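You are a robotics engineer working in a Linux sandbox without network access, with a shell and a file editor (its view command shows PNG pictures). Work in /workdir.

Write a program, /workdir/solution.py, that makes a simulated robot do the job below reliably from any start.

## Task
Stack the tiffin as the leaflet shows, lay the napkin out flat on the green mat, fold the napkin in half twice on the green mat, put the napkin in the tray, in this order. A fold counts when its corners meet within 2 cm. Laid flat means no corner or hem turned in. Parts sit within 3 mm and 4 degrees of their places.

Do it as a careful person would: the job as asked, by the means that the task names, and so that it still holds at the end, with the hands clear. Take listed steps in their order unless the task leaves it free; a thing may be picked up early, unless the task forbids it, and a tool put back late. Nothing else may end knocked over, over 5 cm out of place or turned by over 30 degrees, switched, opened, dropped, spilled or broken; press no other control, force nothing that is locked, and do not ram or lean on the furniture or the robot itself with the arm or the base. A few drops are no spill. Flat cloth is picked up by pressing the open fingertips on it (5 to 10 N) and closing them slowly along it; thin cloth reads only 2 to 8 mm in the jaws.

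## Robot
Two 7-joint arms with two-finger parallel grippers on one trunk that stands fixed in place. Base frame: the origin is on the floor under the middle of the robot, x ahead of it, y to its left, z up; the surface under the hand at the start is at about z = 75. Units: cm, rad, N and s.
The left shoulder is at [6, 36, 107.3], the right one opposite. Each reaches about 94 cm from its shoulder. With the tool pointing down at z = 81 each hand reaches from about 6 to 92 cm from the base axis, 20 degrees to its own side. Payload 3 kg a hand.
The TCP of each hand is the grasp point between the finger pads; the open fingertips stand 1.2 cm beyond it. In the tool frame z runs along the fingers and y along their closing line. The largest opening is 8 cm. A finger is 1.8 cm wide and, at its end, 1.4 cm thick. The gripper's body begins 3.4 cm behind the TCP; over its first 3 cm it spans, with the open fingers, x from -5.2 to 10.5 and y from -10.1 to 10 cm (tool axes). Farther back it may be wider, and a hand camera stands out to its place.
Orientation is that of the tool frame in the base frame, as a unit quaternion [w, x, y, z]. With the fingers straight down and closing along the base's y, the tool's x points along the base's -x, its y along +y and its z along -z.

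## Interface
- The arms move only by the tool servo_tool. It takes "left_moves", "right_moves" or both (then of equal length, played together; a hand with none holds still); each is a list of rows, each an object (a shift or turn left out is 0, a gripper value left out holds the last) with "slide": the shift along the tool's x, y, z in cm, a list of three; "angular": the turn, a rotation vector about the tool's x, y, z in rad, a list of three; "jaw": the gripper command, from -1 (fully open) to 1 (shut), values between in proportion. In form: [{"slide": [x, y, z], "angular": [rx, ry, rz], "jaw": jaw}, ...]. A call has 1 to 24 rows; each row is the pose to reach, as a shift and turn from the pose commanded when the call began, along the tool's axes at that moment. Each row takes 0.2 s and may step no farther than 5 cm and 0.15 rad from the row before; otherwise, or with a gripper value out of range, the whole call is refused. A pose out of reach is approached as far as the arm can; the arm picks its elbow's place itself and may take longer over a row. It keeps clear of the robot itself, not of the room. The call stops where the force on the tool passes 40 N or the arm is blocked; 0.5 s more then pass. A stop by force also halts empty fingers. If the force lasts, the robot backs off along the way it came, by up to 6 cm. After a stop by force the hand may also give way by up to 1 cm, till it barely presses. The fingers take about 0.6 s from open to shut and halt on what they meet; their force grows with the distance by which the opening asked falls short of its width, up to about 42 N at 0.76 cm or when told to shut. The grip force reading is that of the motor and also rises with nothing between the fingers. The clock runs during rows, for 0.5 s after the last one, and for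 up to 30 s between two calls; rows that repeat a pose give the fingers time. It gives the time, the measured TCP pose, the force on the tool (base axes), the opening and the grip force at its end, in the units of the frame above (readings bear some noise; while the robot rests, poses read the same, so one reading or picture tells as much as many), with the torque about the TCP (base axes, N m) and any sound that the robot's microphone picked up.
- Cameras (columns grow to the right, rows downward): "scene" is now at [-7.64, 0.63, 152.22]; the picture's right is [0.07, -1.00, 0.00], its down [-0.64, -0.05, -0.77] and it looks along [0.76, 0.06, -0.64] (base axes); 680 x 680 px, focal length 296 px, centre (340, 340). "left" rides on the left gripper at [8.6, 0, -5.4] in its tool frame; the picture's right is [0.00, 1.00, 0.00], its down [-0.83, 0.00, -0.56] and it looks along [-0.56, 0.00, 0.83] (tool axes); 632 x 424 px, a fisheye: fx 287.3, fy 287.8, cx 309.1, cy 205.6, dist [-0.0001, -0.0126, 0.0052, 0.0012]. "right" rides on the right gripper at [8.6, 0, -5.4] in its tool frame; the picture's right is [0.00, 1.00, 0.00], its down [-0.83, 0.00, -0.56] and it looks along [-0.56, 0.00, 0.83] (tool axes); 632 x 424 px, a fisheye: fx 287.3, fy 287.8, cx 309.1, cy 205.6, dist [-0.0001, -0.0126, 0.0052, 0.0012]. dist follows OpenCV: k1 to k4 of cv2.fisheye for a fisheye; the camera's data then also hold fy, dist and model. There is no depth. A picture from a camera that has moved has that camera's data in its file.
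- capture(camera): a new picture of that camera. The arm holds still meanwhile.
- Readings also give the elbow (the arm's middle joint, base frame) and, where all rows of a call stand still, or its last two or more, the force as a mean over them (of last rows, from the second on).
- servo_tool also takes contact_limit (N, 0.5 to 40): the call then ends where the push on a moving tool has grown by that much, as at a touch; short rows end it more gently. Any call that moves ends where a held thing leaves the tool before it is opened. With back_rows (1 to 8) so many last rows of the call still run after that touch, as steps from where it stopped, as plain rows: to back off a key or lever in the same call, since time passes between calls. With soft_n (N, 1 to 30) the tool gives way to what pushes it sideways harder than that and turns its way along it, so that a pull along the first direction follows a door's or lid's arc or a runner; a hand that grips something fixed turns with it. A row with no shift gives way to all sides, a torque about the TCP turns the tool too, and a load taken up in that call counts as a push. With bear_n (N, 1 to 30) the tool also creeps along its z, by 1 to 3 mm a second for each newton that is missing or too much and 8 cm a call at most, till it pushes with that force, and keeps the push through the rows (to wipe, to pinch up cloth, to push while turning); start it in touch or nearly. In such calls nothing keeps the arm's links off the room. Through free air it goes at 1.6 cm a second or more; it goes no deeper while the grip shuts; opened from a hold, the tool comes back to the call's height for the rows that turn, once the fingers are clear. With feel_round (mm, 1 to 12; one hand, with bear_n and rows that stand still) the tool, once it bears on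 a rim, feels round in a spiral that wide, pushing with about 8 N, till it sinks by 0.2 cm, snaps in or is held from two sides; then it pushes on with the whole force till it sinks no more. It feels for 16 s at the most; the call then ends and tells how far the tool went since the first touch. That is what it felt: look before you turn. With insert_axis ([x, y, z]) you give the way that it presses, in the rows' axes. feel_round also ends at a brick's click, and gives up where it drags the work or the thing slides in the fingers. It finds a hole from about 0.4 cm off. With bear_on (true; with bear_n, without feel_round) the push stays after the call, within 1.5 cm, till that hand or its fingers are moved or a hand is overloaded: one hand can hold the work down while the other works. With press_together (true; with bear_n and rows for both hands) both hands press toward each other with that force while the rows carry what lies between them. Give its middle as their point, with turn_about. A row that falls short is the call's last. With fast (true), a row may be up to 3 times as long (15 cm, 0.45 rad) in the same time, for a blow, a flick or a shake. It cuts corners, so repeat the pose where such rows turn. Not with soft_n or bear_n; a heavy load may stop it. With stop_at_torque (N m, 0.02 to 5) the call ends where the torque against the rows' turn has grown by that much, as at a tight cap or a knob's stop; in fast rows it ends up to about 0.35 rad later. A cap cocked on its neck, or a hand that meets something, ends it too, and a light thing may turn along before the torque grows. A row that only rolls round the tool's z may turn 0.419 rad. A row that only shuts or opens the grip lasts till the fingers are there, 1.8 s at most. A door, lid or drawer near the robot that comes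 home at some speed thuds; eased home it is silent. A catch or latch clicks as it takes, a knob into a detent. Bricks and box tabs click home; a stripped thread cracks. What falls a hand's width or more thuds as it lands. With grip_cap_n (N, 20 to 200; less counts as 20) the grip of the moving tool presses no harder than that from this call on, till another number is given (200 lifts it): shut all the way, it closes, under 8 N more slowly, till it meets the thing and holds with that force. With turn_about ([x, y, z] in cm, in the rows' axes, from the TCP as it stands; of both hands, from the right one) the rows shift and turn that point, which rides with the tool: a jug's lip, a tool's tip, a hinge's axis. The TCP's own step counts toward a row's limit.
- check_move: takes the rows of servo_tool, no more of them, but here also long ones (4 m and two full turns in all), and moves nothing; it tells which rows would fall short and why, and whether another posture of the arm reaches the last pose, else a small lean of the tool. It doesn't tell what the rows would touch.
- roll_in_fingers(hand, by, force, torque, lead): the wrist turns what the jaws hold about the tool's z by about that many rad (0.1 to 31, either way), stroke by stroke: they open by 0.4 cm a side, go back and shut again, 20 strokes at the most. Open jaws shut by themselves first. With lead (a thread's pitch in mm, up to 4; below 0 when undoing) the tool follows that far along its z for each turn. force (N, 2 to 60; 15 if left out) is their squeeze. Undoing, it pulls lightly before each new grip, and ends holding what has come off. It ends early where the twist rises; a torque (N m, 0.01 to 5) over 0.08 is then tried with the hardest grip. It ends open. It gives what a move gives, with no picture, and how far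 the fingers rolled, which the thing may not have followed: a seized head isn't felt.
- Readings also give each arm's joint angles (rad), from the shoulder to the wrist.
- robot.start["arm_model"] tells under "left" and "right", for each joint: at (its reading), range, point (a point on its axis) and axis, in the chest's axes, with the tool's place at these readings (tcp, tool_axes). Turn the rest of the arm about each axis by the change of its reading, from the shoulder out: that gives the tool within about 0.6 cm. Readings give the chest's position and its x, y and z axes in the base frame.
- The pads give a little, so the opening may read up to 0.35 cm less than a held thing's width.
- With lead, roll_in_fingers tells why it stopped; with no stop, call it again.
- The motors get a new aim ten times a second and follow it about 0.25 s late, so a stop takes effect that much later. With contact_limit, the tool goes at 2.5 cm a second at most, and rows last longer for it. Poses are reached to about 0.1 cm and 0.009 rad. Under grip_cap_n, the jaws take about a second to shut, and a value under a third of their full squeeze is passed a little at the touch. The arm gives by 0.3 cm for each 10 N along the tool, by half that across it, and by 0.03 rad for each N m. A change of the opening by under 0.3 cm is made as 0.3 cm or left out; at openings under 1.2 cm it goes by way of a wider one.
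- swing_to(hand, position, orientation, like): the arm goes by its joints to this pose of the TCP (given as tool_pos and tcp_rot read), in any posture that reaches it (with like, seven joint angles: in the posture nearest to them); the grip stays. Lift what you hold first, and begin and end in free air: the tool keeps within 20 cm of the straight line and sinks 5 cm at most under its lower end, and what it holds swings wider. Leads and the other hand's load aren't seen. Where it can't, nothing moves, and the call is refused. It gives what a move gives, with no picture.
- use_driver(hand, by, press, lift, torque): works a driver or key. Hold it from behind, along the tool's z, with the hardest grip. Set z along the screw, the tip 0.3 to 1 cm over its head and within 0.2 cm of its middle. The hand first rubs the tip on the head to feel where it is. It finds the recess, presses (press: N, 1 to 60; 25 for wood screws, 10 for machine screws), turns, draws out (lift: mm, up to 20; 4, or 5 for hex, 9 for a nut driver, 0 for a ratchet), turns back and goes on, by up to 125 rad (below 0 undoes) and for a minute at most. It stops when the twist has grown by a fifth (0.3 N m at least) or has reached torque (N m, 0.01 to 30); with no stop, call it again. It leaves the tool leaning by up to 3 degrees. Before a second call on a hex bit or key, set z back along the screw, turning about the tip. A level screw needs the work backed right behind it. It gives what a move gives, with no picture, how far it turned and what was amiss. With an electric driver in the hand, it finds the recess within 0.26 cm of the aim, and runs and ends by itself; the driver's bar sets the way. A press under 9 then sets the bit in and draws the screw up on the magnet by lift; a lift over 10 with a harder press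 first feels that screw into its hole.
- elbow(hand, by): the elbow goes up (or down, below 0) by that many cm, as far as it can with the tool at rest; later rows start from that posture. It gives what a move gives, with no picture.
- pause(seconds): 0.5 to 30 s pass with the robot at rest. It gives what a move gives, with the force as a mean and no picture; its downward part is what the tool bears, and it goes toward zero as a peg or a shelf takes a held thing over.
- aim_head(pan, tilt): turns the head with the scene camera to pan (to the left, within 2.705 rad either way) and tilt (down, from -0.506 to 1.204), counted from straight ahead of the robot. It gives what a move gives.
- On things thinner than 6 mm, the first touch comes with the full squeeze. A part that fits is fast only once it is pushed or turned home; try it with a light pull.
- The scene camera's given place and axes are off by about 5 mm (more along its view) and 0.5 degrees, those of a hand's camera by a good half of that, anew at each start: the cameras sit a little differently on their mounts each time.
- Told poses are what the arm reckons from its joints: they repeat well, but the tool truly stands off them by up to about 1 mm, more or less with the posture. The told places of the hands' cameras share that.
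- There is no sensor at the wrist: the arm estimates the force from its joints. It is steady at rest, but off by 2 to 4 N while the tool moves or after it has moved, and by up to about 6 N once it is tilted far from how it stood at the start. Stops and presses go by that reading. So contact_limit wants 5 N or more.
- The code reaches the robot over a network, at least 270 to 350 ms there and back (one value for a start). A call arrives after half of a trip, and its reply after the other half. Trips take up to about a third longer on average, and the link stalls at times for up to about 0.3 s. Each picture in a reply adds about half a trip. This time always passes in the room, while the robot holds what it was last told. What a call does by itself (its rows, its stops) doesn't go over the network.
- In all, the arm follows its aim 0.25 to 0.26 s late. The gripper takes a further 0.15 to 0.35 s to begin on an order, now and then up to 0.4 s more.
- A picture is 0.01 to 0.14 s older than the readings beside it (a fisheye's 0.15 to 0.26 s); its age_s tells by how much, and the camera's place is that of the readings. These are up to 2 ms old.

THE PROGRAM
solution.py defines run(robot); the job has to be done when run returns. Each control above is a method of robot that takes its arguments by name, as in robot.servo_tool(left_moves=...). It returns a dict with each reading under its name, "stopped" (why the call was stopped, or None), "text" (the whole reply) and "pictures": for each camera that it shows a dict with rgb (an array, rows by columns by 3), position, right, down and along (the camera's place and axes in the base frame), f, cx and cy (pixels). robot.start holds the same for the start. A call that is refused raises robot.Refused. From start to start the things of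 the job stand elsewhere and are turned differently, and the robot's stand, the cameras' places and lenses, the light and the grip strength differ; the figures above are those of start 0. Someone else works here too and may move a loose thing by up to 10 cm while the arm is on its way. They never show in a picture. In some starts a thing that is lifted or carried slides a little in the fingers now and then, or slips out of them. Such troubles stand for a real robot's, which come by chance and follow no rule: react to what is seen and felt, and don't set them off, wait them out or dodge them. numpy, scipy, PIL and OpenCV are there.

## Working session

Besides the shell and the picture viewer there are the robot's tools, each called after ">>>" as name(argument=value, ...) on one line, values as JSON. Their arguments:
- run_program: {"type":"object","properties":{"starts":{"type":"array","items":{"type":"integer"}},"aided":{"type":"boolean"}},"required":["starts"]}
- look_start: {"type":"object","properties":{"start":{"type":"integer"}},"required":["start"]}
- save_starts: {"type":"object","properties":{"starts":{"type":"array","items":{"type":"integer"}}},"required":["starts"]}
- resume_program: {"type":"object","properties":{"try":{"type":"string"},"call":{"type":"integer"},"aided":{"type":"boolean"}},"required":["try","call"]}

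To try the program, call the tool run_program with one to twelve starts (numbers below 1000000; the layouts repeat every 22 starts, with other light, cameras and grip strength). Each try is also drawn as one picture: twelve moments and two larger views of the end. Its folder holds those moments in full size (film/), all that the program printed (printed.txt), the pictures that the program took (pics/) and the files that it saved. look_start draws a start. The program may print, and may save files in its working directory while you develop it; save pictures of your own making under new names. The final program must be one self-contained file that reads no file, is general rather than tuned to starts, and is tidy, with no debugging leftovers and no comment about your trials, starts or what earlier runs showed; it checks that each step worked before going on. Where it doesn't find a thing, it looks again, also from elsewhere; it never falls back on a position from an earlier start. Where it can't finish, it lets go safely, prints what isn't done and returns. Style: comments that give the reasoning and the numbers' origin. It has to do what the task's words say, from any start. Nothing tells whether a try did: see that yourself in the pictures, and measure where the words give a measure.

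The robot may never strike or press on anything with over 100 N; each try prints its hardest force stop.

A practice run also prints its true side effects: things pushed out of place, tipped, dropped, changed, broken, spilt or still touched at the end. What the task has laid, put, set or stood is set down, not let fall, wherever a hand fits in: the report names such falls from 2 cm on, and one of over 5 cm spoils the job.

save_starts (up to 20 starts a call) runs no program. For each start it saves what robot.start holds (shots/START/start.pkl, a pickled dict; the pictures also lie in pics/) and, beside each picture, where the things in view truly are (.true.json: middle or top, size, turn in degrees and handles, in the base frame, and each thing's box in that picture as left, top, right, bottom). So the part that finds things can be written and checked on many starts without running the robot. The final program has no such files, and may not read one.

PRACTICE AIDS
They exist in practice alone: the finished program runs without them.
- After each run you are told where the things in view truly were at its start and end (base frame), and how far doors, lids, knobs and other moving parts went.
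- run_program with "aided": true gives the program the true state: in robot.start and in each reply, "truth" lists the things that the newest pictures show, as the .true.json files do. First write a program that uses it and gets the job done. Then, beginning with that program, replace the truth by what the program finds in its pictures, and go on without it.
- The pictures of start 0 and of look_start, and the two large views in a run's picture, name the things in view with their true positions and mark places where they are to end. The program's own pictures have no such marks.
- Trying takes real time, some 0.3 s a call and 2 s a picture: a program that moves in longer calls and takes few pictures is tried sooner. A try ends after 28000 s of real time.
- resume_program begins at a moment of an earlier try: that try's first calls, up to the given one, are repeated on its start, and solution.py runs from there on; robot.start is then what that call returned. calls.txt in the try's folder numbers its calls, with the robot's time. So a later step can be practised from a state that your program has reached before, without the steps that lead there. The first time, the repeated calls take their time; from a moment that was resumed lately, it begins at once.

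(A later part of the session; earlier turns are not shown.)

>>> run_program(starts=[199,217,178,180,182,184,185,186,188,190,192,197], aided=true)

```text
start 199: the program ran to its end; ended at 1781 s after 646 calls; force stops 0; side effects: none; picture: runs/076_start199/film.png
truly, at the start (base frame, cm): rice tin middle [45.2, 27.4, 77.3], turned -92.0 degrees; dal tin middle [71.8, 16.8, 77.3], turned -92.0 degrees; stew tin middle [69.9, 31.5, 77.3], turned -76.0 degrees; tiffin lid middle [84.2, 28.3, 76.7], turned -78.0 degrees; napkin middle [84.4, -43.9, 76.7], its own corners [[83.0, -34.0, 75.3], [88.5, -40.8, 75.1], [91.6, -50.3, 75.1], [76.8, -43.1, 75.1]], 26% lying open; green mat top [66.6, -7.5, 75.2], turned 90.0 degrees; tray top [60.5, -39.4, 75.5], turned -93.0 degrees; tiffin carrier middle [58.7, 17.0, 82.0], turned -90.0 degrees; tray middle [60.5, -39.4, 76.4], turned -93.0 degrees; tiffin leaflet middle [93.7, -5.5, 88.3], turned -90.0 degrees
truly, at the end (base frame, cm): rice tin middle [58.3, 17.0, 77.6], turned -103.0 degrees; dal tin middle [58.2, 17.0, 81.5], turned 10.0 degrees; stew tin middle [58.2, 17.0, 85.4], turned -78.0 degrees; tiffin lid middle [92.1, 24.3, 76.7], turned -80.0 degrees; napkin middle [57.4, -43.2, 76.7], its own corners [[50.8, -36.9, 76.0], [52.1, -36.4, 76.0], [50.8, -37.0, 76.9], [50.3, -47.0, 76.4]], 19% lying open; green mat top [66.6, -7.5, 75.2], turned 90.0 degrees; tray top [60.5, -39.4, 75.5], turned -93.0 degrees; turmeric cup middle [58.0, 65.5, 77.0], turned -90.0 degrees; salt cup middle [58.0, 56.5, 77.0], turned -90.0 degrees; spice box lid middle [73.5, 59.0, 76.8], turned -90.0 degrees; spice scoop middle [59.0, 48.0, 75.5], turned -20.0 degrees; spice box middle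 [66.0, 82.5, 77.3], turned -90.0 degrees; tray middle [60.5, -39.4, 76.4], turned -93.0 degrees; spice box leaflet middle [93.4, 82.5, 88.3], turned -90.0 degrees

start 217: the program ran to its end; ended at 1607 s after 608 calls; force stops 4, the hardest at 40 N; side effects: none; picture: runs/076_start217/film.png
truly, at the start (base frame, cm): rice tin middle [54.1, 61.7, 77.3], turned -89.0 degrees; dal tin middle [72.6, 47.0, 77.3], turned -90.0 degrees; stew tin middle [66.7, 62.5, 77.3], turned -98.0 degrees; tiffin lid middle [79.9, 61.8, 76.7], turned -96.0 degrees; napkin middle [84.3, -13.9, 76.7], its own corners [[83.0, -4.0, 75.3], [88.5, -10.9, 75.1], [91.6, -20.3, 75.1], [76.7, -13.1, 75.1]], 26% lying open; green mat top [66.5, 22.5, 75.2], turned 90.0 degrees; tray top [54.8, -12.6, 75.5], turned -121.0 degrees; tray middle [54.8, -12.6, 76.4], turned -121.0 degrees; tiffin carrier middle [58.7, 47.0, 82.0], turned -90.0 degrees
truly, at the end (base frame, cm): rice tin middle [58.0, 47.0, 77.6], turned -106.0 degrees; dal tin middle [58.0, 46.9, 81.5], turned 174.0 degrees; stew tin middle [58.0, 47.0, 85.4], turned -134.0 degrees; tiffin lid middle [58.0, 46.9, 88.7], turned -68.0 degrees; napkin middle [57.3, -11.3, 76.0], its own corners [[58.3, -3.9, 78.0], [56.7, -2.3, 77.3], [56.6, -2.2, 78.1], [57.4, -4.0, 77.4]], 27% lying open; green mat top [66.5, 22.5, 75.2], turned 90.0 degrees; tray top [54.8, -12.6, 75.5], turned -121.0 degrees; spice scoop middle [59.1, 78.0, 75.5], turned -20.0 degrees; tiffin carrier middle [58.6, 47.0, 82.0], turned -89.0 degrees; salt cup middle [58.1, 86.5, 77.0], turned -90.0 degrees; spice box lid middle [73.5, 89.0, 76.8], turned -90.0 degrees

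start 178: the program ran to its end; ended at 1402 s after 518 calls; force stops 0; side effects: none; picture: runs/076_start178/film.png
truly, at the start (base frame, cm): rice tin middle [56.4, 43.0, 77.3], turned -68.0 degrees; dal tin middle [72.5, 27.0, 77.3], turned -90.0 degrees; stew tin middle [70.7, 41.3, 77.3], turned -95.0 degrees; tiffin lid middle [84.5, 35.0, 76.7], turned -77.0 degrees; napkin middle [84.3, -33.9, 76.7], its own corners [[83.0, -24.0, 75.3], [88.5, -30.8, 75.1], [91.6, -40.3, 75.1], [76.8, -33.1, 75.1]], 26% lying open; green mat top [66.5, 2.5, 75.2], turned 90.0 degrees; tray top [59.4, -30.8, 75.5], turned -108.0 degrees; tiffin carrier middle [58.7, 27.0, 82.0], turned -90.0 degrees; tray middle [59.4, -30.8, 76.4], turned -108.0 degrees; spice scoop middle [59.0, 58.0, 75.5], turned -20.0 degrees; salt cup middle [58.0, 66.5, 77.0], turned -90.0 degrees
truly, at the end (base frame, cm): rice tin middle [58.0, 27.0, 77.6], turned -71.0 degrees; dal tin middle [58.0, 27.0, 81.5], turned 177.0 degrees; stew tin middle [58.0, 26.9, 85.4], turned -90.0 degrees; tiffin lid middle [57.9, 27.0, 88.7], turned -28.0 degrees; napkin middle [56.3, -32.6, 76.6], its own corners [[51.2, -25.0, 75.6], [52.8, -24.5, 76.3], [52.6, -25.1, 77.5], [51.7, -26.8, 76.4]], 22% lying open; green mat top [66.5, 2.5, 75.2], turned 90.0 degrees; tray top [59.3, -30.8, 75.5], turned -108.0 degrees; salt cup middle [58.0, 66.5, 77.0], turned -90.0 degrees; turmeric cup middle [58.0, 75.5, 77.0], turned -90.0 degrees; spice scoop middle [59.0, 58.0, 75.5], turned -20.0 degrees; spice box lid middle [73.5, 69.0, 76.8], turned -90.0 degrees; spice box middle [66.0, 92.5, 77.3], turned -90.0 degrees; tray middle [59.3, -30.8, 76.4], turned -108.0 degrees

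start 180: the program ran to its end; ended at 1568 s after 579 calls; force stops 5, the hardest at 40 N; side effects: none; picture: runs/076_start180/film.png
truly, at the start (base frame, cm): rice tin middle [56.5, 44.5, 77.3], turned -115.0 degrees; dal tin middle [72.6, 27.0, 77.3], turned -90.0 degrees; stew tin middle [70.0, 43.7, 77.3], turned -79.0 degrees; tiffin lid middle [85.9, 33.6, 76.7], turned -106.0 degrees; napkin middle [84.3, -33.9, 76.7], its own corners [[83.0, -24.0, 75.3], [88.5, -30.9, 75.1], [91.6, -40.3, 75.1], [76.7, -33.1, 75.1]], 26% lying open; green mat top [66.5, 2.5, 75.2], turned 90.0 degrees; tray top [54.6, -29.9, 75.5], turned -96.0 degrees; tiffin carrier middle [58.7, 27.0, 82.0], turned -90.0 degrees; tray middle [54.6, -29.9, 76.4], turned -96.0 degrees; spice scoop middle [59.1, 58.0, 75.5], turned -20.0 degrees
truly, at the end (base frame, cm): rice tin middle [58.1, 27.0, 77.6], turned -132.0 degrees; dal tin middle [58.1, 26.9, 81.5], turned 3.0 degrees; stew tin middle [58.1, 27.0, 85.4], turned -86.0 degrees; tiffin lid middle [58.1, 27.1, 88.7], turned -50.0 degrees; napkin middle [69.5, -5.9, 75.6], its own corners [[75.4, -13.4, 76.0], [74.4, -11.0, 75.2], [75.3, -12.4, 77.0], [74.8, -13.2, 75.8]], 25% lying open; green mat top [66.5, 2.5, 75.2], turned 90.0 degrees; tray top [54.6, -29.9, 75.5], turned -96.0 degrees; salt cup middle [58.1, 66.5, 77.0], turned -90.0 degrees; turmeric cup middle [58.1, 75.5, 77.0], turned -90.0 degrees; spice scoop middle [59.1, 58.0, 75.5], turned -20.0 degrees; spice box lid middle [73.5, 69.0, 76.8], turned -90.0 degrees; spice box middle [66.0, 92.5, 77.3], turned -90.0 degrees; tray middle [54.6, -29.9, 76.4], turned -96.0 degrees

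start 182: the program ran to its end; ended at 1440 s after 533 calls; force stops 1, the hardest at 40 N; side effects: none; picture: runs/076_start182/film.png
truly, at the start (base frame, cm): rice tin middle [54.4, 50.8, 77.3], turned -113.0 degrees; dal tin middle [72.6, 37.0, 77.3], turned -90.0 degrees; stew tin middle [68.7, 54.4, 77.3], turned -95.0 degrees; tiffin lid middle [86.0, 46.7, 76.7], turned -118.0 degrees; napkin middle [84.3, -23.9, 76.7], its own corners [[83.0, -14.0, 75.3], [88.5, -20.9, 75.1], [91.6, -30.3, 75.1], [76.7, -23.1, 75.1]], 26% lying open; green mat top [66.5, 12.5, 75.2], turned 90.0 degrees; tray top [58.6, -17.7, 75.5], turned -87.0 degrees; tiffin carrier middle [58.7, 37.0, 82.0], turned -90.0 degrees; tray middle [58.6, -17.7, 76.4], turned -87.0 degrees; spice scoop middle [59.1, 68.0, 75.5], turned -20.0 degrees
truly, at the end (base frame, cm): rice tin middle [58.1, 37.0, 77.6], turned -124.0 degrees; dal tin middle [58.1, 37.1, 81.5], turned -3.0 degrees; stew tin middle [58.1, 37.0, 85.4], turned -97.0 degrees; tiffin lid middle [58.0, 37.0, 88.7], turned -75.0 degrees; napkin middle [65.5, 8.7, 75.5], its own corners [[76.6, 22.9, 76.3], [56.7, 20.4, 75.3], [52.5, -4.1, 75.9], [79.0, -4.1, 75.6]], 87% lying open; green mat top [66.5, 12.5, 75.2], turned 90.0 degrees; tray top [58.6, -17.7, 75.5], turned -87.0 degrees; spice scoop middle [59.1, 68.0, 75.5], turned -20.0 degrees; salt cup middle [58.1, 76.5, 77.0], turned -90.0 degrees; turmeric cup middle [58.1, 85.5, 77.0], turned -90.0 degrees; spice box lid middle [73.5, 79.0, 76.8], turned -90.0 degrees; tiffin carrier middle [58.7, 37.0, 82.0], turned -90.0 degrees

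start 184: the program ran to its end; ended at 1776 s after 645 calls; force stops 1, the hardest at 40 N; side effects: none; picture: runs/076_start184/film.png
truly, at the start (base frame, cm): rice tin middle [56.4, 41.8, 77.3], turned -64.0 degrees; dal tin middle [71.3, 27.9, 77.3], turned -89.0 degrees; stew tin middle [71.3, 40.2, 77.3], turned -90.0 degrees; tiffin lid middle [85.7, 38.0, 76.7], turned -92.0 degrees; napkin middle [84.3, -33.9, 76.7], its own corners [[83.0, -24.0, 75.3], [88.5, -30.8, 75.1], [91.6, -40.3, 75.1], [76.8, -33.1, 75.1]], 26% lying open; green mat top [66.5, 2.5, 75.2], turned 90.0 degrees; tray top [61.4, -33.6, 75.5], turned -87.0 degrees; tiffin carrier middle [58.7, 27.0, 82.0], turned -90.0 degrees; tray middle [61.4, -33.6, 76.4], turned -87.0 degrees; tiffin leaflet middle [93.7, 4.5, 88.3], turned -90.0 degrees; spice scoop middle [59.0, 58.0, 75.5], turned -20.0 degrees
truly, at the end (base frame, cm): rice tin middle [58.0, 27.1, 77.6], turned -69.0 degrees; dal tin middle [58.1, 27.0, 81.5], turned 89.0 degrees; stew tin middle [58.2, 27.0, 85.4], turned -77.0 degrees; tiffin lid middle [89.7, 39.2, 76.7], turned -111.0 degrees; napkin middle [70.4, 4.9, 75.6], its own corners [[75.8, 15.0, 75.3], [74.6, 12.7, 75.7], [78.3, -5.9, 75.5], [75.5, 14.5, 75.5]], 36% lying open; green mat top [66.5, 2.5, 75.2], turned 90.0 degrees; tray top [61.4, -33.6, 75.5], turned -87.0 degrees; salt cup middle [58.0, 66.5, 77.0], turned -90.0 degrees; turmeric cup middle [58.0, 75.5, 77.0], turned -90.0 degrees; spice scoop middle [59.0, 58.0, 75.5], turned -20.0 degrees; spice box lid middle [73.5, 69.0, 76.8], turned -90.0 degrees; spice box middle [66.0, 92.5, 77.3], turned -90.0 degrees; tray middle [61.4, -33.6, 76.4], turned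 -87.0 degrees

start 185: the program ran to its end; ended at 1485 s after 553 calls; force stops 5, the hardest at 40 N; side effects: none; picture: runs/076_start185/film.png
truly, at the start (base frame, cm): rice tin middle [54.0, 51.2, 77.3], turned -81.0 degrees; dal tin middle [71.9, 36.9, 77.3], turned -95.0 degrees; stew tin middle [67.6, 55.0, 77.3], turned -85.0 degrees; tiffin lid middle [86.3, 44.0, 76.7], turned -101.0 degrees; napkin middle [84.3, -23.9, 76.7], its own corners [[83.0, -14.0, 75.3], [88.5, -20.8, 75.1], [91.6, -30.3, 75.1], [76.8, -23.1, 75.1]], 26% lying open; green mat top [66.5, 12.5, 75.2], turned 90.0 degrees; tray top [60.3, -21.1, 75.5], turned -99.0 degrees; tiffin carrier middle [58.7, 37.0, 82.0], turned -90.0 degrees; tray middle [60.3, -21.1, 76.4], turned -99.0 degrees
truly, at the end (base frame, cm): rice tin middle [58.1, 37.0, 77.6], turned -85.0 degrees; dal tin middle [58.1, 37.0, 81.5], turned -1.0 degrees; stew tin middle [58.0, 37.0, 85.4], turned -90.0 degrees; tiffin lid middle [58.0, 36.9, 88.7], turned -51.0 degrees; napkin middle [57.0, -24.6, 76.8], its own corners [[52.4, -16.8, 75.7], [52.1, -18.1, 76.6], [51.5, -18.3, 77.2], [52.4, -18.1, 76.5]], 17% lying open; green mat top [66.5, 12.5, 75.2], turned 90.0 degrees; tray top [60.3, -21.1, 75.5], turned -99.0 degrees; spice scoop middle [59.0, 68.0, 75.5], turned -20.0 degrees; salt cup middle [58.0, 76.5, 77.0], turned -90.0 degrees; turmeric cup middle [58.0, 85.5, 77.0], turned -90.0 degrees; spice box lid middle [73.5, 79.0, 76.8], turned -90.0 degrees; tiffin carrier middle [58.7, 37.0, 82.0], turned -90.0 degrees

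start 186: the program ran to its end; ended at 1477 s after 558 calls; force stops 3, the hardest at 40 N; side effects: none; picture: runs/076_start186/film.png
truly, at the start (base frame, cm): rice tin middle [44.8, 36.0, 77.3], turned -104.0 degrees; dal tin middle [71.4, 27.9, 77.3], turned -87.0 degrees; stew tin middle [64.9, 40.9, 77.3], turned -107.0 degrees; tiffin lid middle [81.0, 39.8, 76.7], turned -93.0 degrees; napkin middle [84.3, -33.9, 76.7], its own corners [[83.0, -24.0, 75.3], [88.5, -30.8, 75.1], [91.6, -40.3, 75.1], [76.8, -33.1, 75.1]], 26% lying open; green mat top [66.5, 2.5, 75.2], turned 90.0 degrees; tray top [56.2, -30.4, 75.5], turned -97.0 degrees; tiffin carrier middle [58.7, 27.0, 82.0], turned -90.0 degrees; tray middle [56.2, -30.4, 76.4], turned -97.0 degrees
truly, at the end (base frame, cm): rice tin middle [58.3, 27.0, 77.6], turned -112.0 degrees; dal tin middle [58.3, 27.0, 81.5], turned -1.0 degrees; stew tin middle [58.2, 26.9, 85.4], turned -105.0 degrees; tiffin lid middle [58.3, 27.0, 88.7], turned -44.0 degrees; napkin middle [56.8, -30.5, 75.9], its own corners [[62.3, -22.5, 75.6], [61.7, -23.9, 76.1], [61.5, -23.9, 76.6], [59.8, -23.8, 76.7]], 26% lying open; green mat top [66.5, 2.5, 75.2], turned 90.0 degrees; tray top [56.2, -30.4, 75.5], turned -97.0 degrees; salt cup middle [58.0, 66.5, 77.0], turned -90.0 degrees; turmeric cup middle [58.0, 75.5, 77.0], turned -90.0 degrees; spice scoop middle [59.0, 58.0, 75.5], turned -20.0 degrees; spice box lid middle [73.5, 69.0, 76.8], turned -90.0 degrees; spice box middle [66.0, 92.5, 77.3], turned -90.0 degrees; tray middle [56.2, -30.4, 76.4], turned -97.0 degrees

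start 188: the program ran to its end; ended at 1420 s after 551 calls; force stops 2, the hardest at 40 N; side effects: none; picture: runs/076_start188/film.png
truly, at the start (base frame, cm): rice tin middle [45.5, 41.8, 77.3], turned -103.0 degrees; dal tin middle [72.0, 36.9, 77.3], turned -94.0 degrees; stew tin middle [65.0, 52.2, 77.3], turned -55.0 degrees; tiffin lid middle [85.8, 45.4, 76.7], turned -125.0 degrees; napkin middle [84.3, -23.9, 76.7], its own corners [[83.0, -14.0, 75.3], [88.5, -20.9, 75.1], [91.6, -30.3, 75.1], [76.7, -23.1, 75.1]], 26% lying open; green mat top [66.5, 12.5, 75.2], turned 90.0 degrees; tray top [57.9, -19.8, 75.5], turned -97.0 degrees; tiffin carrier middle [58.7, 37.0, 82.0], turned -90.0 degrees; tray middle [57.9, -19.8, 76.4], turned -97.0 degrees; tiffin leaflet middle [93.7, 14.5, 88.3], turned -90.0 degrees; spice scoop middle [59.1, 68.0, 75.5], turned -20.0 degrees
truly, at the end (base frame, cm): rice tin middle [58.1, 37.0, 77.6], turned -105.0 degrees; dal tin middle [58.1, 37.0, 81.5], turned 0.0 degrees; stew tin middle [58.2, 37.1, 85.4], turned -46.0 degrees; tiffin lid middle [58.1, 37.1, 88.7], turned -84.0 degrees; napkin middle [70.9, 11.6, 75.7], its own corners [[74.1, 24.1, 75.4], [66.5, 19.5, 75.9], [74.6, -5.4, 76.7], [56.6, 7.6, 75.3]], 53% lying open; green mat top [66.5, 12.5, 75.2], turned 90.0 degrees; tray top [57.9, -19.8, 75.5], turned -97.0 degrees; spice scoop middle [59.1, 68.0, 75.5], turned -20.0 degrees; salt cup middle [58.1, 76.5, 77.0], turned -90.0 degrees; turmeric cup middle [58.1, 85.5, 77.0], turned -90.0 degrees; spice box lid middle [73.5, 79.0, 76.8], turned -90.0 degrees; tiffin carrier middle [58.7, 37.0, 82.0], turned -90.0 degrees

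start 190: the program ran to its end; ended at 1724 s after 638 calls; force stops 0; side effects: none; picture: runs/076_start190/film.png
truly, at the start (base frame, cm): rice tin middle [50.0, 41.2, 77.3], turned -125.0 degrees; dal tin middle [72.6, 27.0, 77.3], turned -90.0 degrees; stew tin middle [68.5, 40.6, 77.3], turned -85.0 degrees; tiffin lid middle [83.7, 33.0, 76.7], turned -85.0 degrees; napkin middle [84.3, -33.9, 76.7], its own corners [[83.0, -24.0, 75.3], [88.5, -30.9, 75.1], [91.6, -40.3, 75.1], [76.7, -33.1, 75.1]], 26% lying open; green mat top [66.5, 2.5, 75.2], turned 90.0 degrees; tray top [60.7, -32.6, 75.5], turned -77.0 degrees; tiffin carrier middle [58.7, 27.0, 82.0], turned -90.0 degrees; tray middle [60.7, -32.6, 76.4], turned -77.0 degrees
truly, at the end (base frame, cm): rice tin middle [58.0, 27.3, 77.6], turned -144.0 degrees; dal tin middle [58.1, 27.3, 81.5], turned -176.0 degrees; stew tin middle [58.1, 27.3, 85.4], turned -80.0 degrees; tiffin lid middle [58.2, 27.3, 88.7], turned -23.0 degrees; napkin middle [59.2, -34.0, 76.0], its own corners [[53.6, -26.1, 76.1], [57.0, -31.0, 75.9], [53.6, -27.6, 76.5], [53.5, -26.8, 76.1]], 24% lying open; green mat top [66.5, 2.5, 75.2], turned 90.0 degrees; tray top [60.8, -32.6, 75.5], turned -77.0 degrees; salt cup middle [58.1, 66.5, 77.0], turned -90.0 degrees; turmeric cup middle [58.1, 75.5, 77.0], turned -90.0 degrees; spice scoop middle [59.1, 58.0, 75.5], turned -20.0 degrees; spice box lid middle [73.5, 69.0, 76.8], turned -90.0 degrees; spice box middle [66.0, 92.5, 77.3], turned -90.0 degrees; tray middle [60.8, -32.6, 76.4], turned -77.0 degrees

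start 192: the program ran to its end; ended at 1420 s after 521 calls; force stops 2, the hardest at 40 N; side effects: none; picture: runs/076_start192/film.png
truly, at the start (base frame, cm): rice tin middle [45.0, 51.1, 77.3], turned -113.0 degrees; dal tin middle [71.7, 37.2, 77.3], turned -92.0 degrees; stew tin middle [66.4, 53.2, 77.3], turned -100.0 degrees; tiffin lid middle [80.6, 49.7, 76.7], turned -98.0 degrees; napkin middle [84.3, -23.9, 76.7], its own corners [[83.0, -14.0, 75.3], [88.5, -20.9, 75.1], [91.6, -30.3, 75.1], [76.7, -23.1, 75.1]], 26% lying open; green mat top [66.5, 12.5, 75.2], turned 90.0 degrees; tray top [60.8, -19.5, 75.5], turned -96.0 degrees; tray middle [60.8, -19.5, 76.4], turned -96.0 degrees; salt cup middle [58.1, 76.5, 77.0], turned -90.0 degrees; spice scoop middle [59.1, 68.0, 75.5], turned -20.0 degrees; turmeric cup middle [58.1, 85.5, 77.0], turned -90.0 degrees
truly, at the end (base frame, cm): rice tin middle [58.2, 37.1, 77.6], turned -153.0 degrees; dal tin middle [58.2, 37.1, 81.5], turned 2.0 degrees; stew tin middle [58.2, 37.1, 85.4], turned -111.0 degrees; tiffin lid middle [58.1, 37.1, 88.7], turned -64.0 degrees; napkin middle [67.0, 7.9, 75.7], its own corners [[75.7, 21.6, 75.6], [75.7, -2.9, 77.6], [54.1, -4.0, 76.6], [57.8, 19.4, 75.3]], 69% lying open; green mat top [66.5, 12.5, 75.2], turned 90.0 degrees; tray top [60.8, -19.5, 75.5], turned -96.0 degrees; spice scoop middle [59.1, 68.0, 75.5], turned -20.0 degrees; salt cup middle [58.1, 76.5, 77.0], turned -90.0 degrees; turmeric cup middle [58.1, 85.5, 77.0], turned -90.0 degrees; spice box lid middle [73.5, 79.0, 76.8], turned -90.0 degrees; tiffin carrier middle [58.7, 37.0, 82.0], turned -90.0 degrees

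start 197: the program ran to its end; ended at 1239 s after 451 calls; force stops 1, the hardest at 40 N; side effects: none; picture: runs/076_start197/film.png
truly, at the start (base frame, cm): rice tin middle [54.2, 42.7, 77.3], turned -75.0 degrees; dal tin middle [71.7, 27.8, 77.3], turned -84.0 degrees; stew tin middle [68.4, 41.6, 77.3], turned -68.0 degrees; tiffin lid middle [84.0, 33.3, 76.7], turned -91.0 degrees; napkin middle [84.3, -33.9, 76.7], its own corners [[83.0, -24.0, 75.3], [88.5, -30.9, 75.1], [91.6, -40.3, 75.1], [76.7, -33.1, 75.1]], 26% lying open; green mat top [66.5, 2.5, 75.2], turned 90.0 degrees; tray top [58.2, -31.0, 75.5], turned -68.0 degrees; tiffin carrier middle [58.7, 27.0, 82.0], turned -90.0 degrees; tray middle [58.2, -31.0, 76.4], turned -68.0 degrees
truly, at the end (base frame, cm): rice tin middle [58.1, 27.1, 77.6], turned -74.0 degrees; dal tin middle [58.1, 27.1, 81.5], turned 95.0 degrees; stew tin middle [58.0, 27.1, 85.4], turned -70.0 degrees; tiffin lid middle [57.9, 27.1, 88.7], turned -26.0 degrees; napkin middle [59.9, -29.9, 75.9], its own corners [[59.8, -21.4, 76.6], [60.7, -20.5, 75.6], [60.3, -20.6, 76.7], [59.2, -21.0, 75.9]], 27% lying open; green mat top [66.5, 2.5, 75.2], turned 90.0 degrees; tray top [58.2, -31.0, 75.5], turned -67.0 degrees; salt cup middle [58.1, 66.5, 77.0], turned -90.0 degrees; turmeric cup middle [58.1, 75.5, 77.0], turned -90.0 degrees; spice scoop middle [59.1, 58.0, 75.5], turned -20.0 degrees; spice box lid middle [73.5, 69.0, 76.8], turned -90.0 degrees; spice box middle [66.0, 92.5, 77.3], turned -90.0 degrees; tray middle [58.2, -31.0, 76.4], turned -67.0 degrees
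```

```bash
cd /workdir/runs; for d in 076_start*; do echo "=== $d"; grep -E "put_on|look_round|press_home|TIFFIN|CRASH|GIVEUP|REFUSED|logfail|Giving|Not done|All done" $d/log.txt | cut -c1-210 | sed -E 's/ +/ /g' | head -24; done
```

```text
=== 076_start178
> look_round left True [58.01 27.05] 0.01 0 {'dal tin': ([72.49, 27.15]), 'stew tin': ([70.69, 41.3 ]), 'rice tin': ([56.39, 42.95]), 'lid': ([84.44, 35.1 ])}
> put_on rice tin True t102 [58.01 27.05]
> put_on dal tin True t140 [58.01 27.05]
> put_on stew tin True t174 [58.01 27.05]
> put_on lid True t200 [58.01 27.05]
> press_home True t210
Not done, or not within measure: laying the folded napkin in the tray.
=== 076_start180
> look_round left True [58.05 26.97] 0.0 0 {'dal tin': ([72.55, 27.03]), 'stew tin': ([70.05, 43.63]), 'rice tin': ([56.6 , 44.33]), 'lid': ([85.95, 33.53])}
> put_on rice tin True t101 [58.05 26.97]
> put_on dal tin True t134 [58.05 26.97]
> put_on stew tin False t138 [58.05 26.97]
> look_round left True [58.1 27. ] -0.01 2 {'stew tin': ([64.65, 46.13]), 'lid': ([85.9 , 33.48])}
> put_on stew tin True t186 [58.1 27. ]
> put_on lid True t211 [58.1 27. ]
> press_home True t221
Giving up: the napkin does not come to lie flat.
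Not done, or not within measure: laying the napkin flat; the first fold; the second fold; laying the folded napkin in the tray.
=== 076_start182
> look_round left True [58.23 36.99] 0.02 0 {'dal tin': ([72.69, 37.15]), 'stew tin': ([68.69, 54.35]), 'rice tin': ([54.54, 50.7 ]), 'lid': ([86.04, 46.9 ])}
> put_on rice tin True t102 [58.23 36.98]
> put_on dal tin True t136 [58.23 36.98]
> put_on stew tin True t165 [58.23 36.98]
> put_on lid True t191 [58.23 36.98]
> press_home True t202
Giving up: the napkin does not come to lie flat.
Not done, or not within measure: laying the napkin flat; the first fold; the second fold; laying the folded napkin in the tray.
=== 076_start184
> look_round left True [58.12 26.94] 0.02 0 {'dal tin': ([71.36, 27.94]), 'stew tin': ([71.26, 40.04]), 'rice tin': ([56.46, 41.69]), 'lid': ([85.76, 37.94])}
> put_on rice tin True t99 [58.13 26.93]
> put_on dal tin True t134 [58.13 26.93]
> put_on stew tin True t167 [58.13 26.93]
> put_on lid False t171 [58.13 26.93]
> look_round left True [58.3 27.04] -0.03 3 {'lid': ([91.71, 38.74])}
> put_on lid False t226 [58.3 27.04]
> look_round left True [58.3 27.01] -0.02 3 {'lid': ([89.76, 38.79])}
> put_on lid False t279 [58.3 27.01]
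> look_round left True [58.31 27.04] -0.02 3 {'lid': ([89.81, 38.84])}
> put_on lid False t332 [58.31 27.04]
> look_round left True [58.31 27.01] -0.0 3 {'lid': ([90.21, 38.84])}
> put_on lid False t371 [58.31 27.01]
> look_round left True [58.32 27.02] -0.03 3 {'lid': ([89.81, 39.19])}
> put_on lid False t424 [58.32 27.02]
> look_round left True [58.33 27.02] -0.02 3 {'lid': ([89.41, 39.29])}
> put_on lid False t476 [58.33 27.02]
> look_round left True [58.33 27.05] -0.03 3 {'lid': ([89.46, 39.24])}
> put_on lid False t530 [58.33 27.05]
> look_round left True [58.3 27.01] -0.02 3 {'lid': ([89.61, 39.29])}
> put_on lid False t583 [58.3 27.01]
> look_round left True [58.31 27.01] -0.03 3 {'lid': ([89.81, 39.19])}
> put_on lid False t635 [58.31 27.01]
> look_round left True [58.3 27.01] -0.05 3 {'lid': ([89.71, 39.14])}
=== 076_start185
> look_round left True [58.19 37.04] 0.01 0 {'dal tin': ([71.95, 37.09]), 'stew tin': ([67.65, 54.94]), 'rice tin': ([54.1 , 51.19]), 'lid': ([86.35, 44.09])}
> put_on rice tin True t103 [58.19 37.04]
> put_on dal tin True t136 [58.19 37.04]
> put_on stew tin True t166 [58.19 37.04]
> put_on lid True t192 [58.19 37.04]
> press_home True t203
Not done, or not within measure: the first fold; laying the folded napkin in the tray.
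=== 076_start186
> look_round left True [58.18 27.03] 0.02 0 {'dal tin': ([71.46, 28.02]), 'stew tin': ([64.96, 40.87]), 'rice tin': ([44.96, 35.97]), 'lid': ([81.01, 39.77])}
> put_on rice tin False t71 [58.18 27.03]
> look_round left True [58.19 27.03] 0.01 0 {'dal tin': ([71.46, 28.02]), 'stew tin': ([64.96, 40.82]), 'rice tin': ([49.56, 40.67]), 'lid': ([81.01, 39.77])}
> put_on rice tin True t122 [58.23 26.99]
> put_on dal tin True t154 [58.23 26.99]
> put_on stew tin True t182 [58.23 26.99]
> put_on lid False t198 [58.23 26.99]
> look_round left True [58.42 27.01] -0.14 3 {'lid': ([81.01, 40.52])}
> put_on lid True t238 [58.42 27.01]
> press_home True t248
Not done, or not within measure: laying the napkin flat.
=== 076_start188
> look_round left True [58.1 37.04] 0.0 0 {'dal tin': ([72.01, 37. ]), 'stew tin': ([65.01, 52.25]), 'rice tin': ([45.61, 41.9 ]), 'lid': ([85.86, 45.5 ])}
> put_on rice tin True t99 [58.1 37.04]
> put_on dal tin True t132 [58.1 37.04]
> put_on stew tin False t145 [58.1 37.04]
> look_round left True [58.13 37.12] 0.0 2 {'stew tin': ([64.11, 48.95]), 'lid': ([85.81, 45.55])}
> put_on stew tin True t213 [58.13 37.12]
> put_on lid True t238 [58.13 37.12]
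> press_home True t248
Giving up: the napkin does not come to lie flat.
Not done, or not within measure: laying the napkin flat; the first fold; the second fold; laying the folded napkin in the tray.
=== 076_start190
> look_round left True [58.1 27.04] 0.02 0 {'dal tin': ([72.57, 27.14]), 'stew tin': ([68.47, 40.69]), 'rice tin': ([50.07, 41.14]), 'lid': ([83.67, 33.09])}
> put_on rice tin True t101 [58.1 27.04]
> put_on dal tin False t117 [58.1 27.04]
> look_round left True [58.18 27.18] -0.01 1 {'stew tin': ([68.52, 40.69]), 'dal tin': ([72.87, 26.94]), 'lid': ([83.67, 33.09])}
> put_on dal tin True t198 [58.18 27.18]
> put_on stew tin False t217 [58.18 27.18]
> look_round left True [58.21 27.21] -0.03 2 {'stew tin': ([68.47, 40.89]), 'lid': ([83.67, 33.09])}
> put_on stew tin True t265 [58.2 27.27]
> put_on lid True t290 [58.21 27.27]
> press_home True t300
Not done, or not within measure: laying the folded napkin in the tray.
=== 076_start192
> look_round left True [58.1 36.97] 0.02 0 {'dal tin': ([71.7 , 37.27]), 'stew tin': ([66.4 , 53.17]), 'rice tin': ([45.1 , 50.97]), 'lid': ([80.6 , 49.67])}
> put_on rice tin False t76 [58.1 36.97]
> look_round left True [58.15 36.95] 0.01 0 {'dal tin': ([71.75, 37.22]), 'stew tin': ([66.45, 53.12]), 'rice tin': ([52. , 48.52]), 'lid': ([80.6 , 49.67])}
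> put_on rice tin True t136 [58.15 36.95]
> put_on dal tin False t152 [58.15 36.95]
> look_round left True [58.24 36.98] 0.01 1 {'dal tin': ([71.65, 37.37]), 'stew tin': ([66.4 , 53.17]), 'lid': ([80.6 , 49.67])}
> put_on dal tin True t208 [58.24 36.98]
> put_on stew tin True t236 [58.24 36.98]
> put_on lid True t262 [58.24 36.98]
> press_home True t272
Giving up: the napkin does not come to lie flat.
Not done, or not within measure: laying the napkin flat; the first fold; the second fold; laying the folded napkin in the tray.
=== 076_start197
> look_round left True [58.1 27.05] 0.02 0 {'stew tin': ([68.41, 41.59]), 'dal tin': ([71.76, 27.89]), 'rice tin': ([54.36, 42.69]), 'lid': ([84.06, 33.44])}
> put_on rice tin False t74 [58.1 27.05]
> look_round left True [58.12 27.02] 0.02 0 {'dal tin': ([71.76, 27.89]), 'stew tin': ([68.41, 41.59]), 'rice tin': ([59.46, 50.99]), 'lid': ([84.06, 33.39])}
> put_on rice tin True t127 [58.12 27.02]
> put_on dal tin True t163 [58.12 27.02]
> put_on stew tin True t197 [58.12 27.02]
> put_on lid True t223 [58.12 27.02]
> press_home True t233
All done.
=== 076_start199
> look_round left True [58.15 17.02] 0.02 0 {'dal tin': ([71.9 , 16.89]), 'stew tin': ([69.9 , 31.49]), 'rice tin': ([45.35, 27.34]), 'lid': ([84.25, 28.39])}
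> put_on rice tin True t101 [58.19 16.95]
> put_on dal tin True t136 [58.19 16.95]
> put_on stew tin True t165 [58.19 16.95]
> put_on lid False t170 [58.19 16.95]
> look_round left True [58.38 17.09] -0.01 3 {'lid': ([92.15, 24.39])}
> put_on lid False t184 [58.38 17.09]
> look_round left True [58.36 17.09] -0.02 3 {'lid': ([92.1 , 24.39])}
> put_on lid False t203 [58.36 17.09]
> look_round left True [58.37 17.07] -0.02 3 {'lid': ([92.1 , 24.39])}
> put_on lid False t221 [58.37 17.07]
> look_round left True [58.38 17.08] 0.1 3 {'lid': ([92.1 , 24.39])}
> put_on lid False t239 [58.38 17.08]
> look_round left True [58.34 17.07] -0.03 3 {'lid': ([92.1 , 24.39])}
> put_on lid False t257 [58.34 17.07]
> look_round left True [58.37 17.08] -0.0 3 {'lid': ([92.1 , 24.39])}
> put_on lid False t275 [58.37 17.08]
> look_round left True [58.36 17.09] 0.02 3 {'lid': ([92.1 , 24.39])}
> put_on lid False t292 [58.36 17.09]
> look_round left True [58.39 17.1 ] -0.06 3 {'lid': ([92.15, 24.39])}
> put_on lid False t310 [58.39 17.1 ]
> look_round left True [58.36 17.09] 0.03 3 {'lid': ([92.15, 24.39])}
> put_on lid False t328 [58.36 17.09]
> look_round left True [58.36 17.07] -0.01 3 {'lid': ([92.15, 24.39])}
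=== 076_start217
> look_round left True [57.99 46.99] 0.0 0 {'dal tin': ([72.46, 47.03]), 'stew tin': ([66.56, 62.48]), 'rice tin': ([54.06, 61.68]), 'lid': ([79.76, 61.83])}
> put_on rice tin True t104 [57.99 46.99]
> put_on dal tin True t143 [57.99 46.99]
> put_on stew tin False t152 [57.99 46.99]
> look_round left True [57.93 46.99] 0.02 2 {'stew tin': ([66.36, 68.08]), 'lid': ([79.76, 61.83])}
> put_on stew tin True t202 [57.93 46.99]
> put_on lid True t228 [57.93 46.99]
> press_home True t239
Not done, or not within measure: laying the napkin flat; laying the folded napkin in the tray.
```

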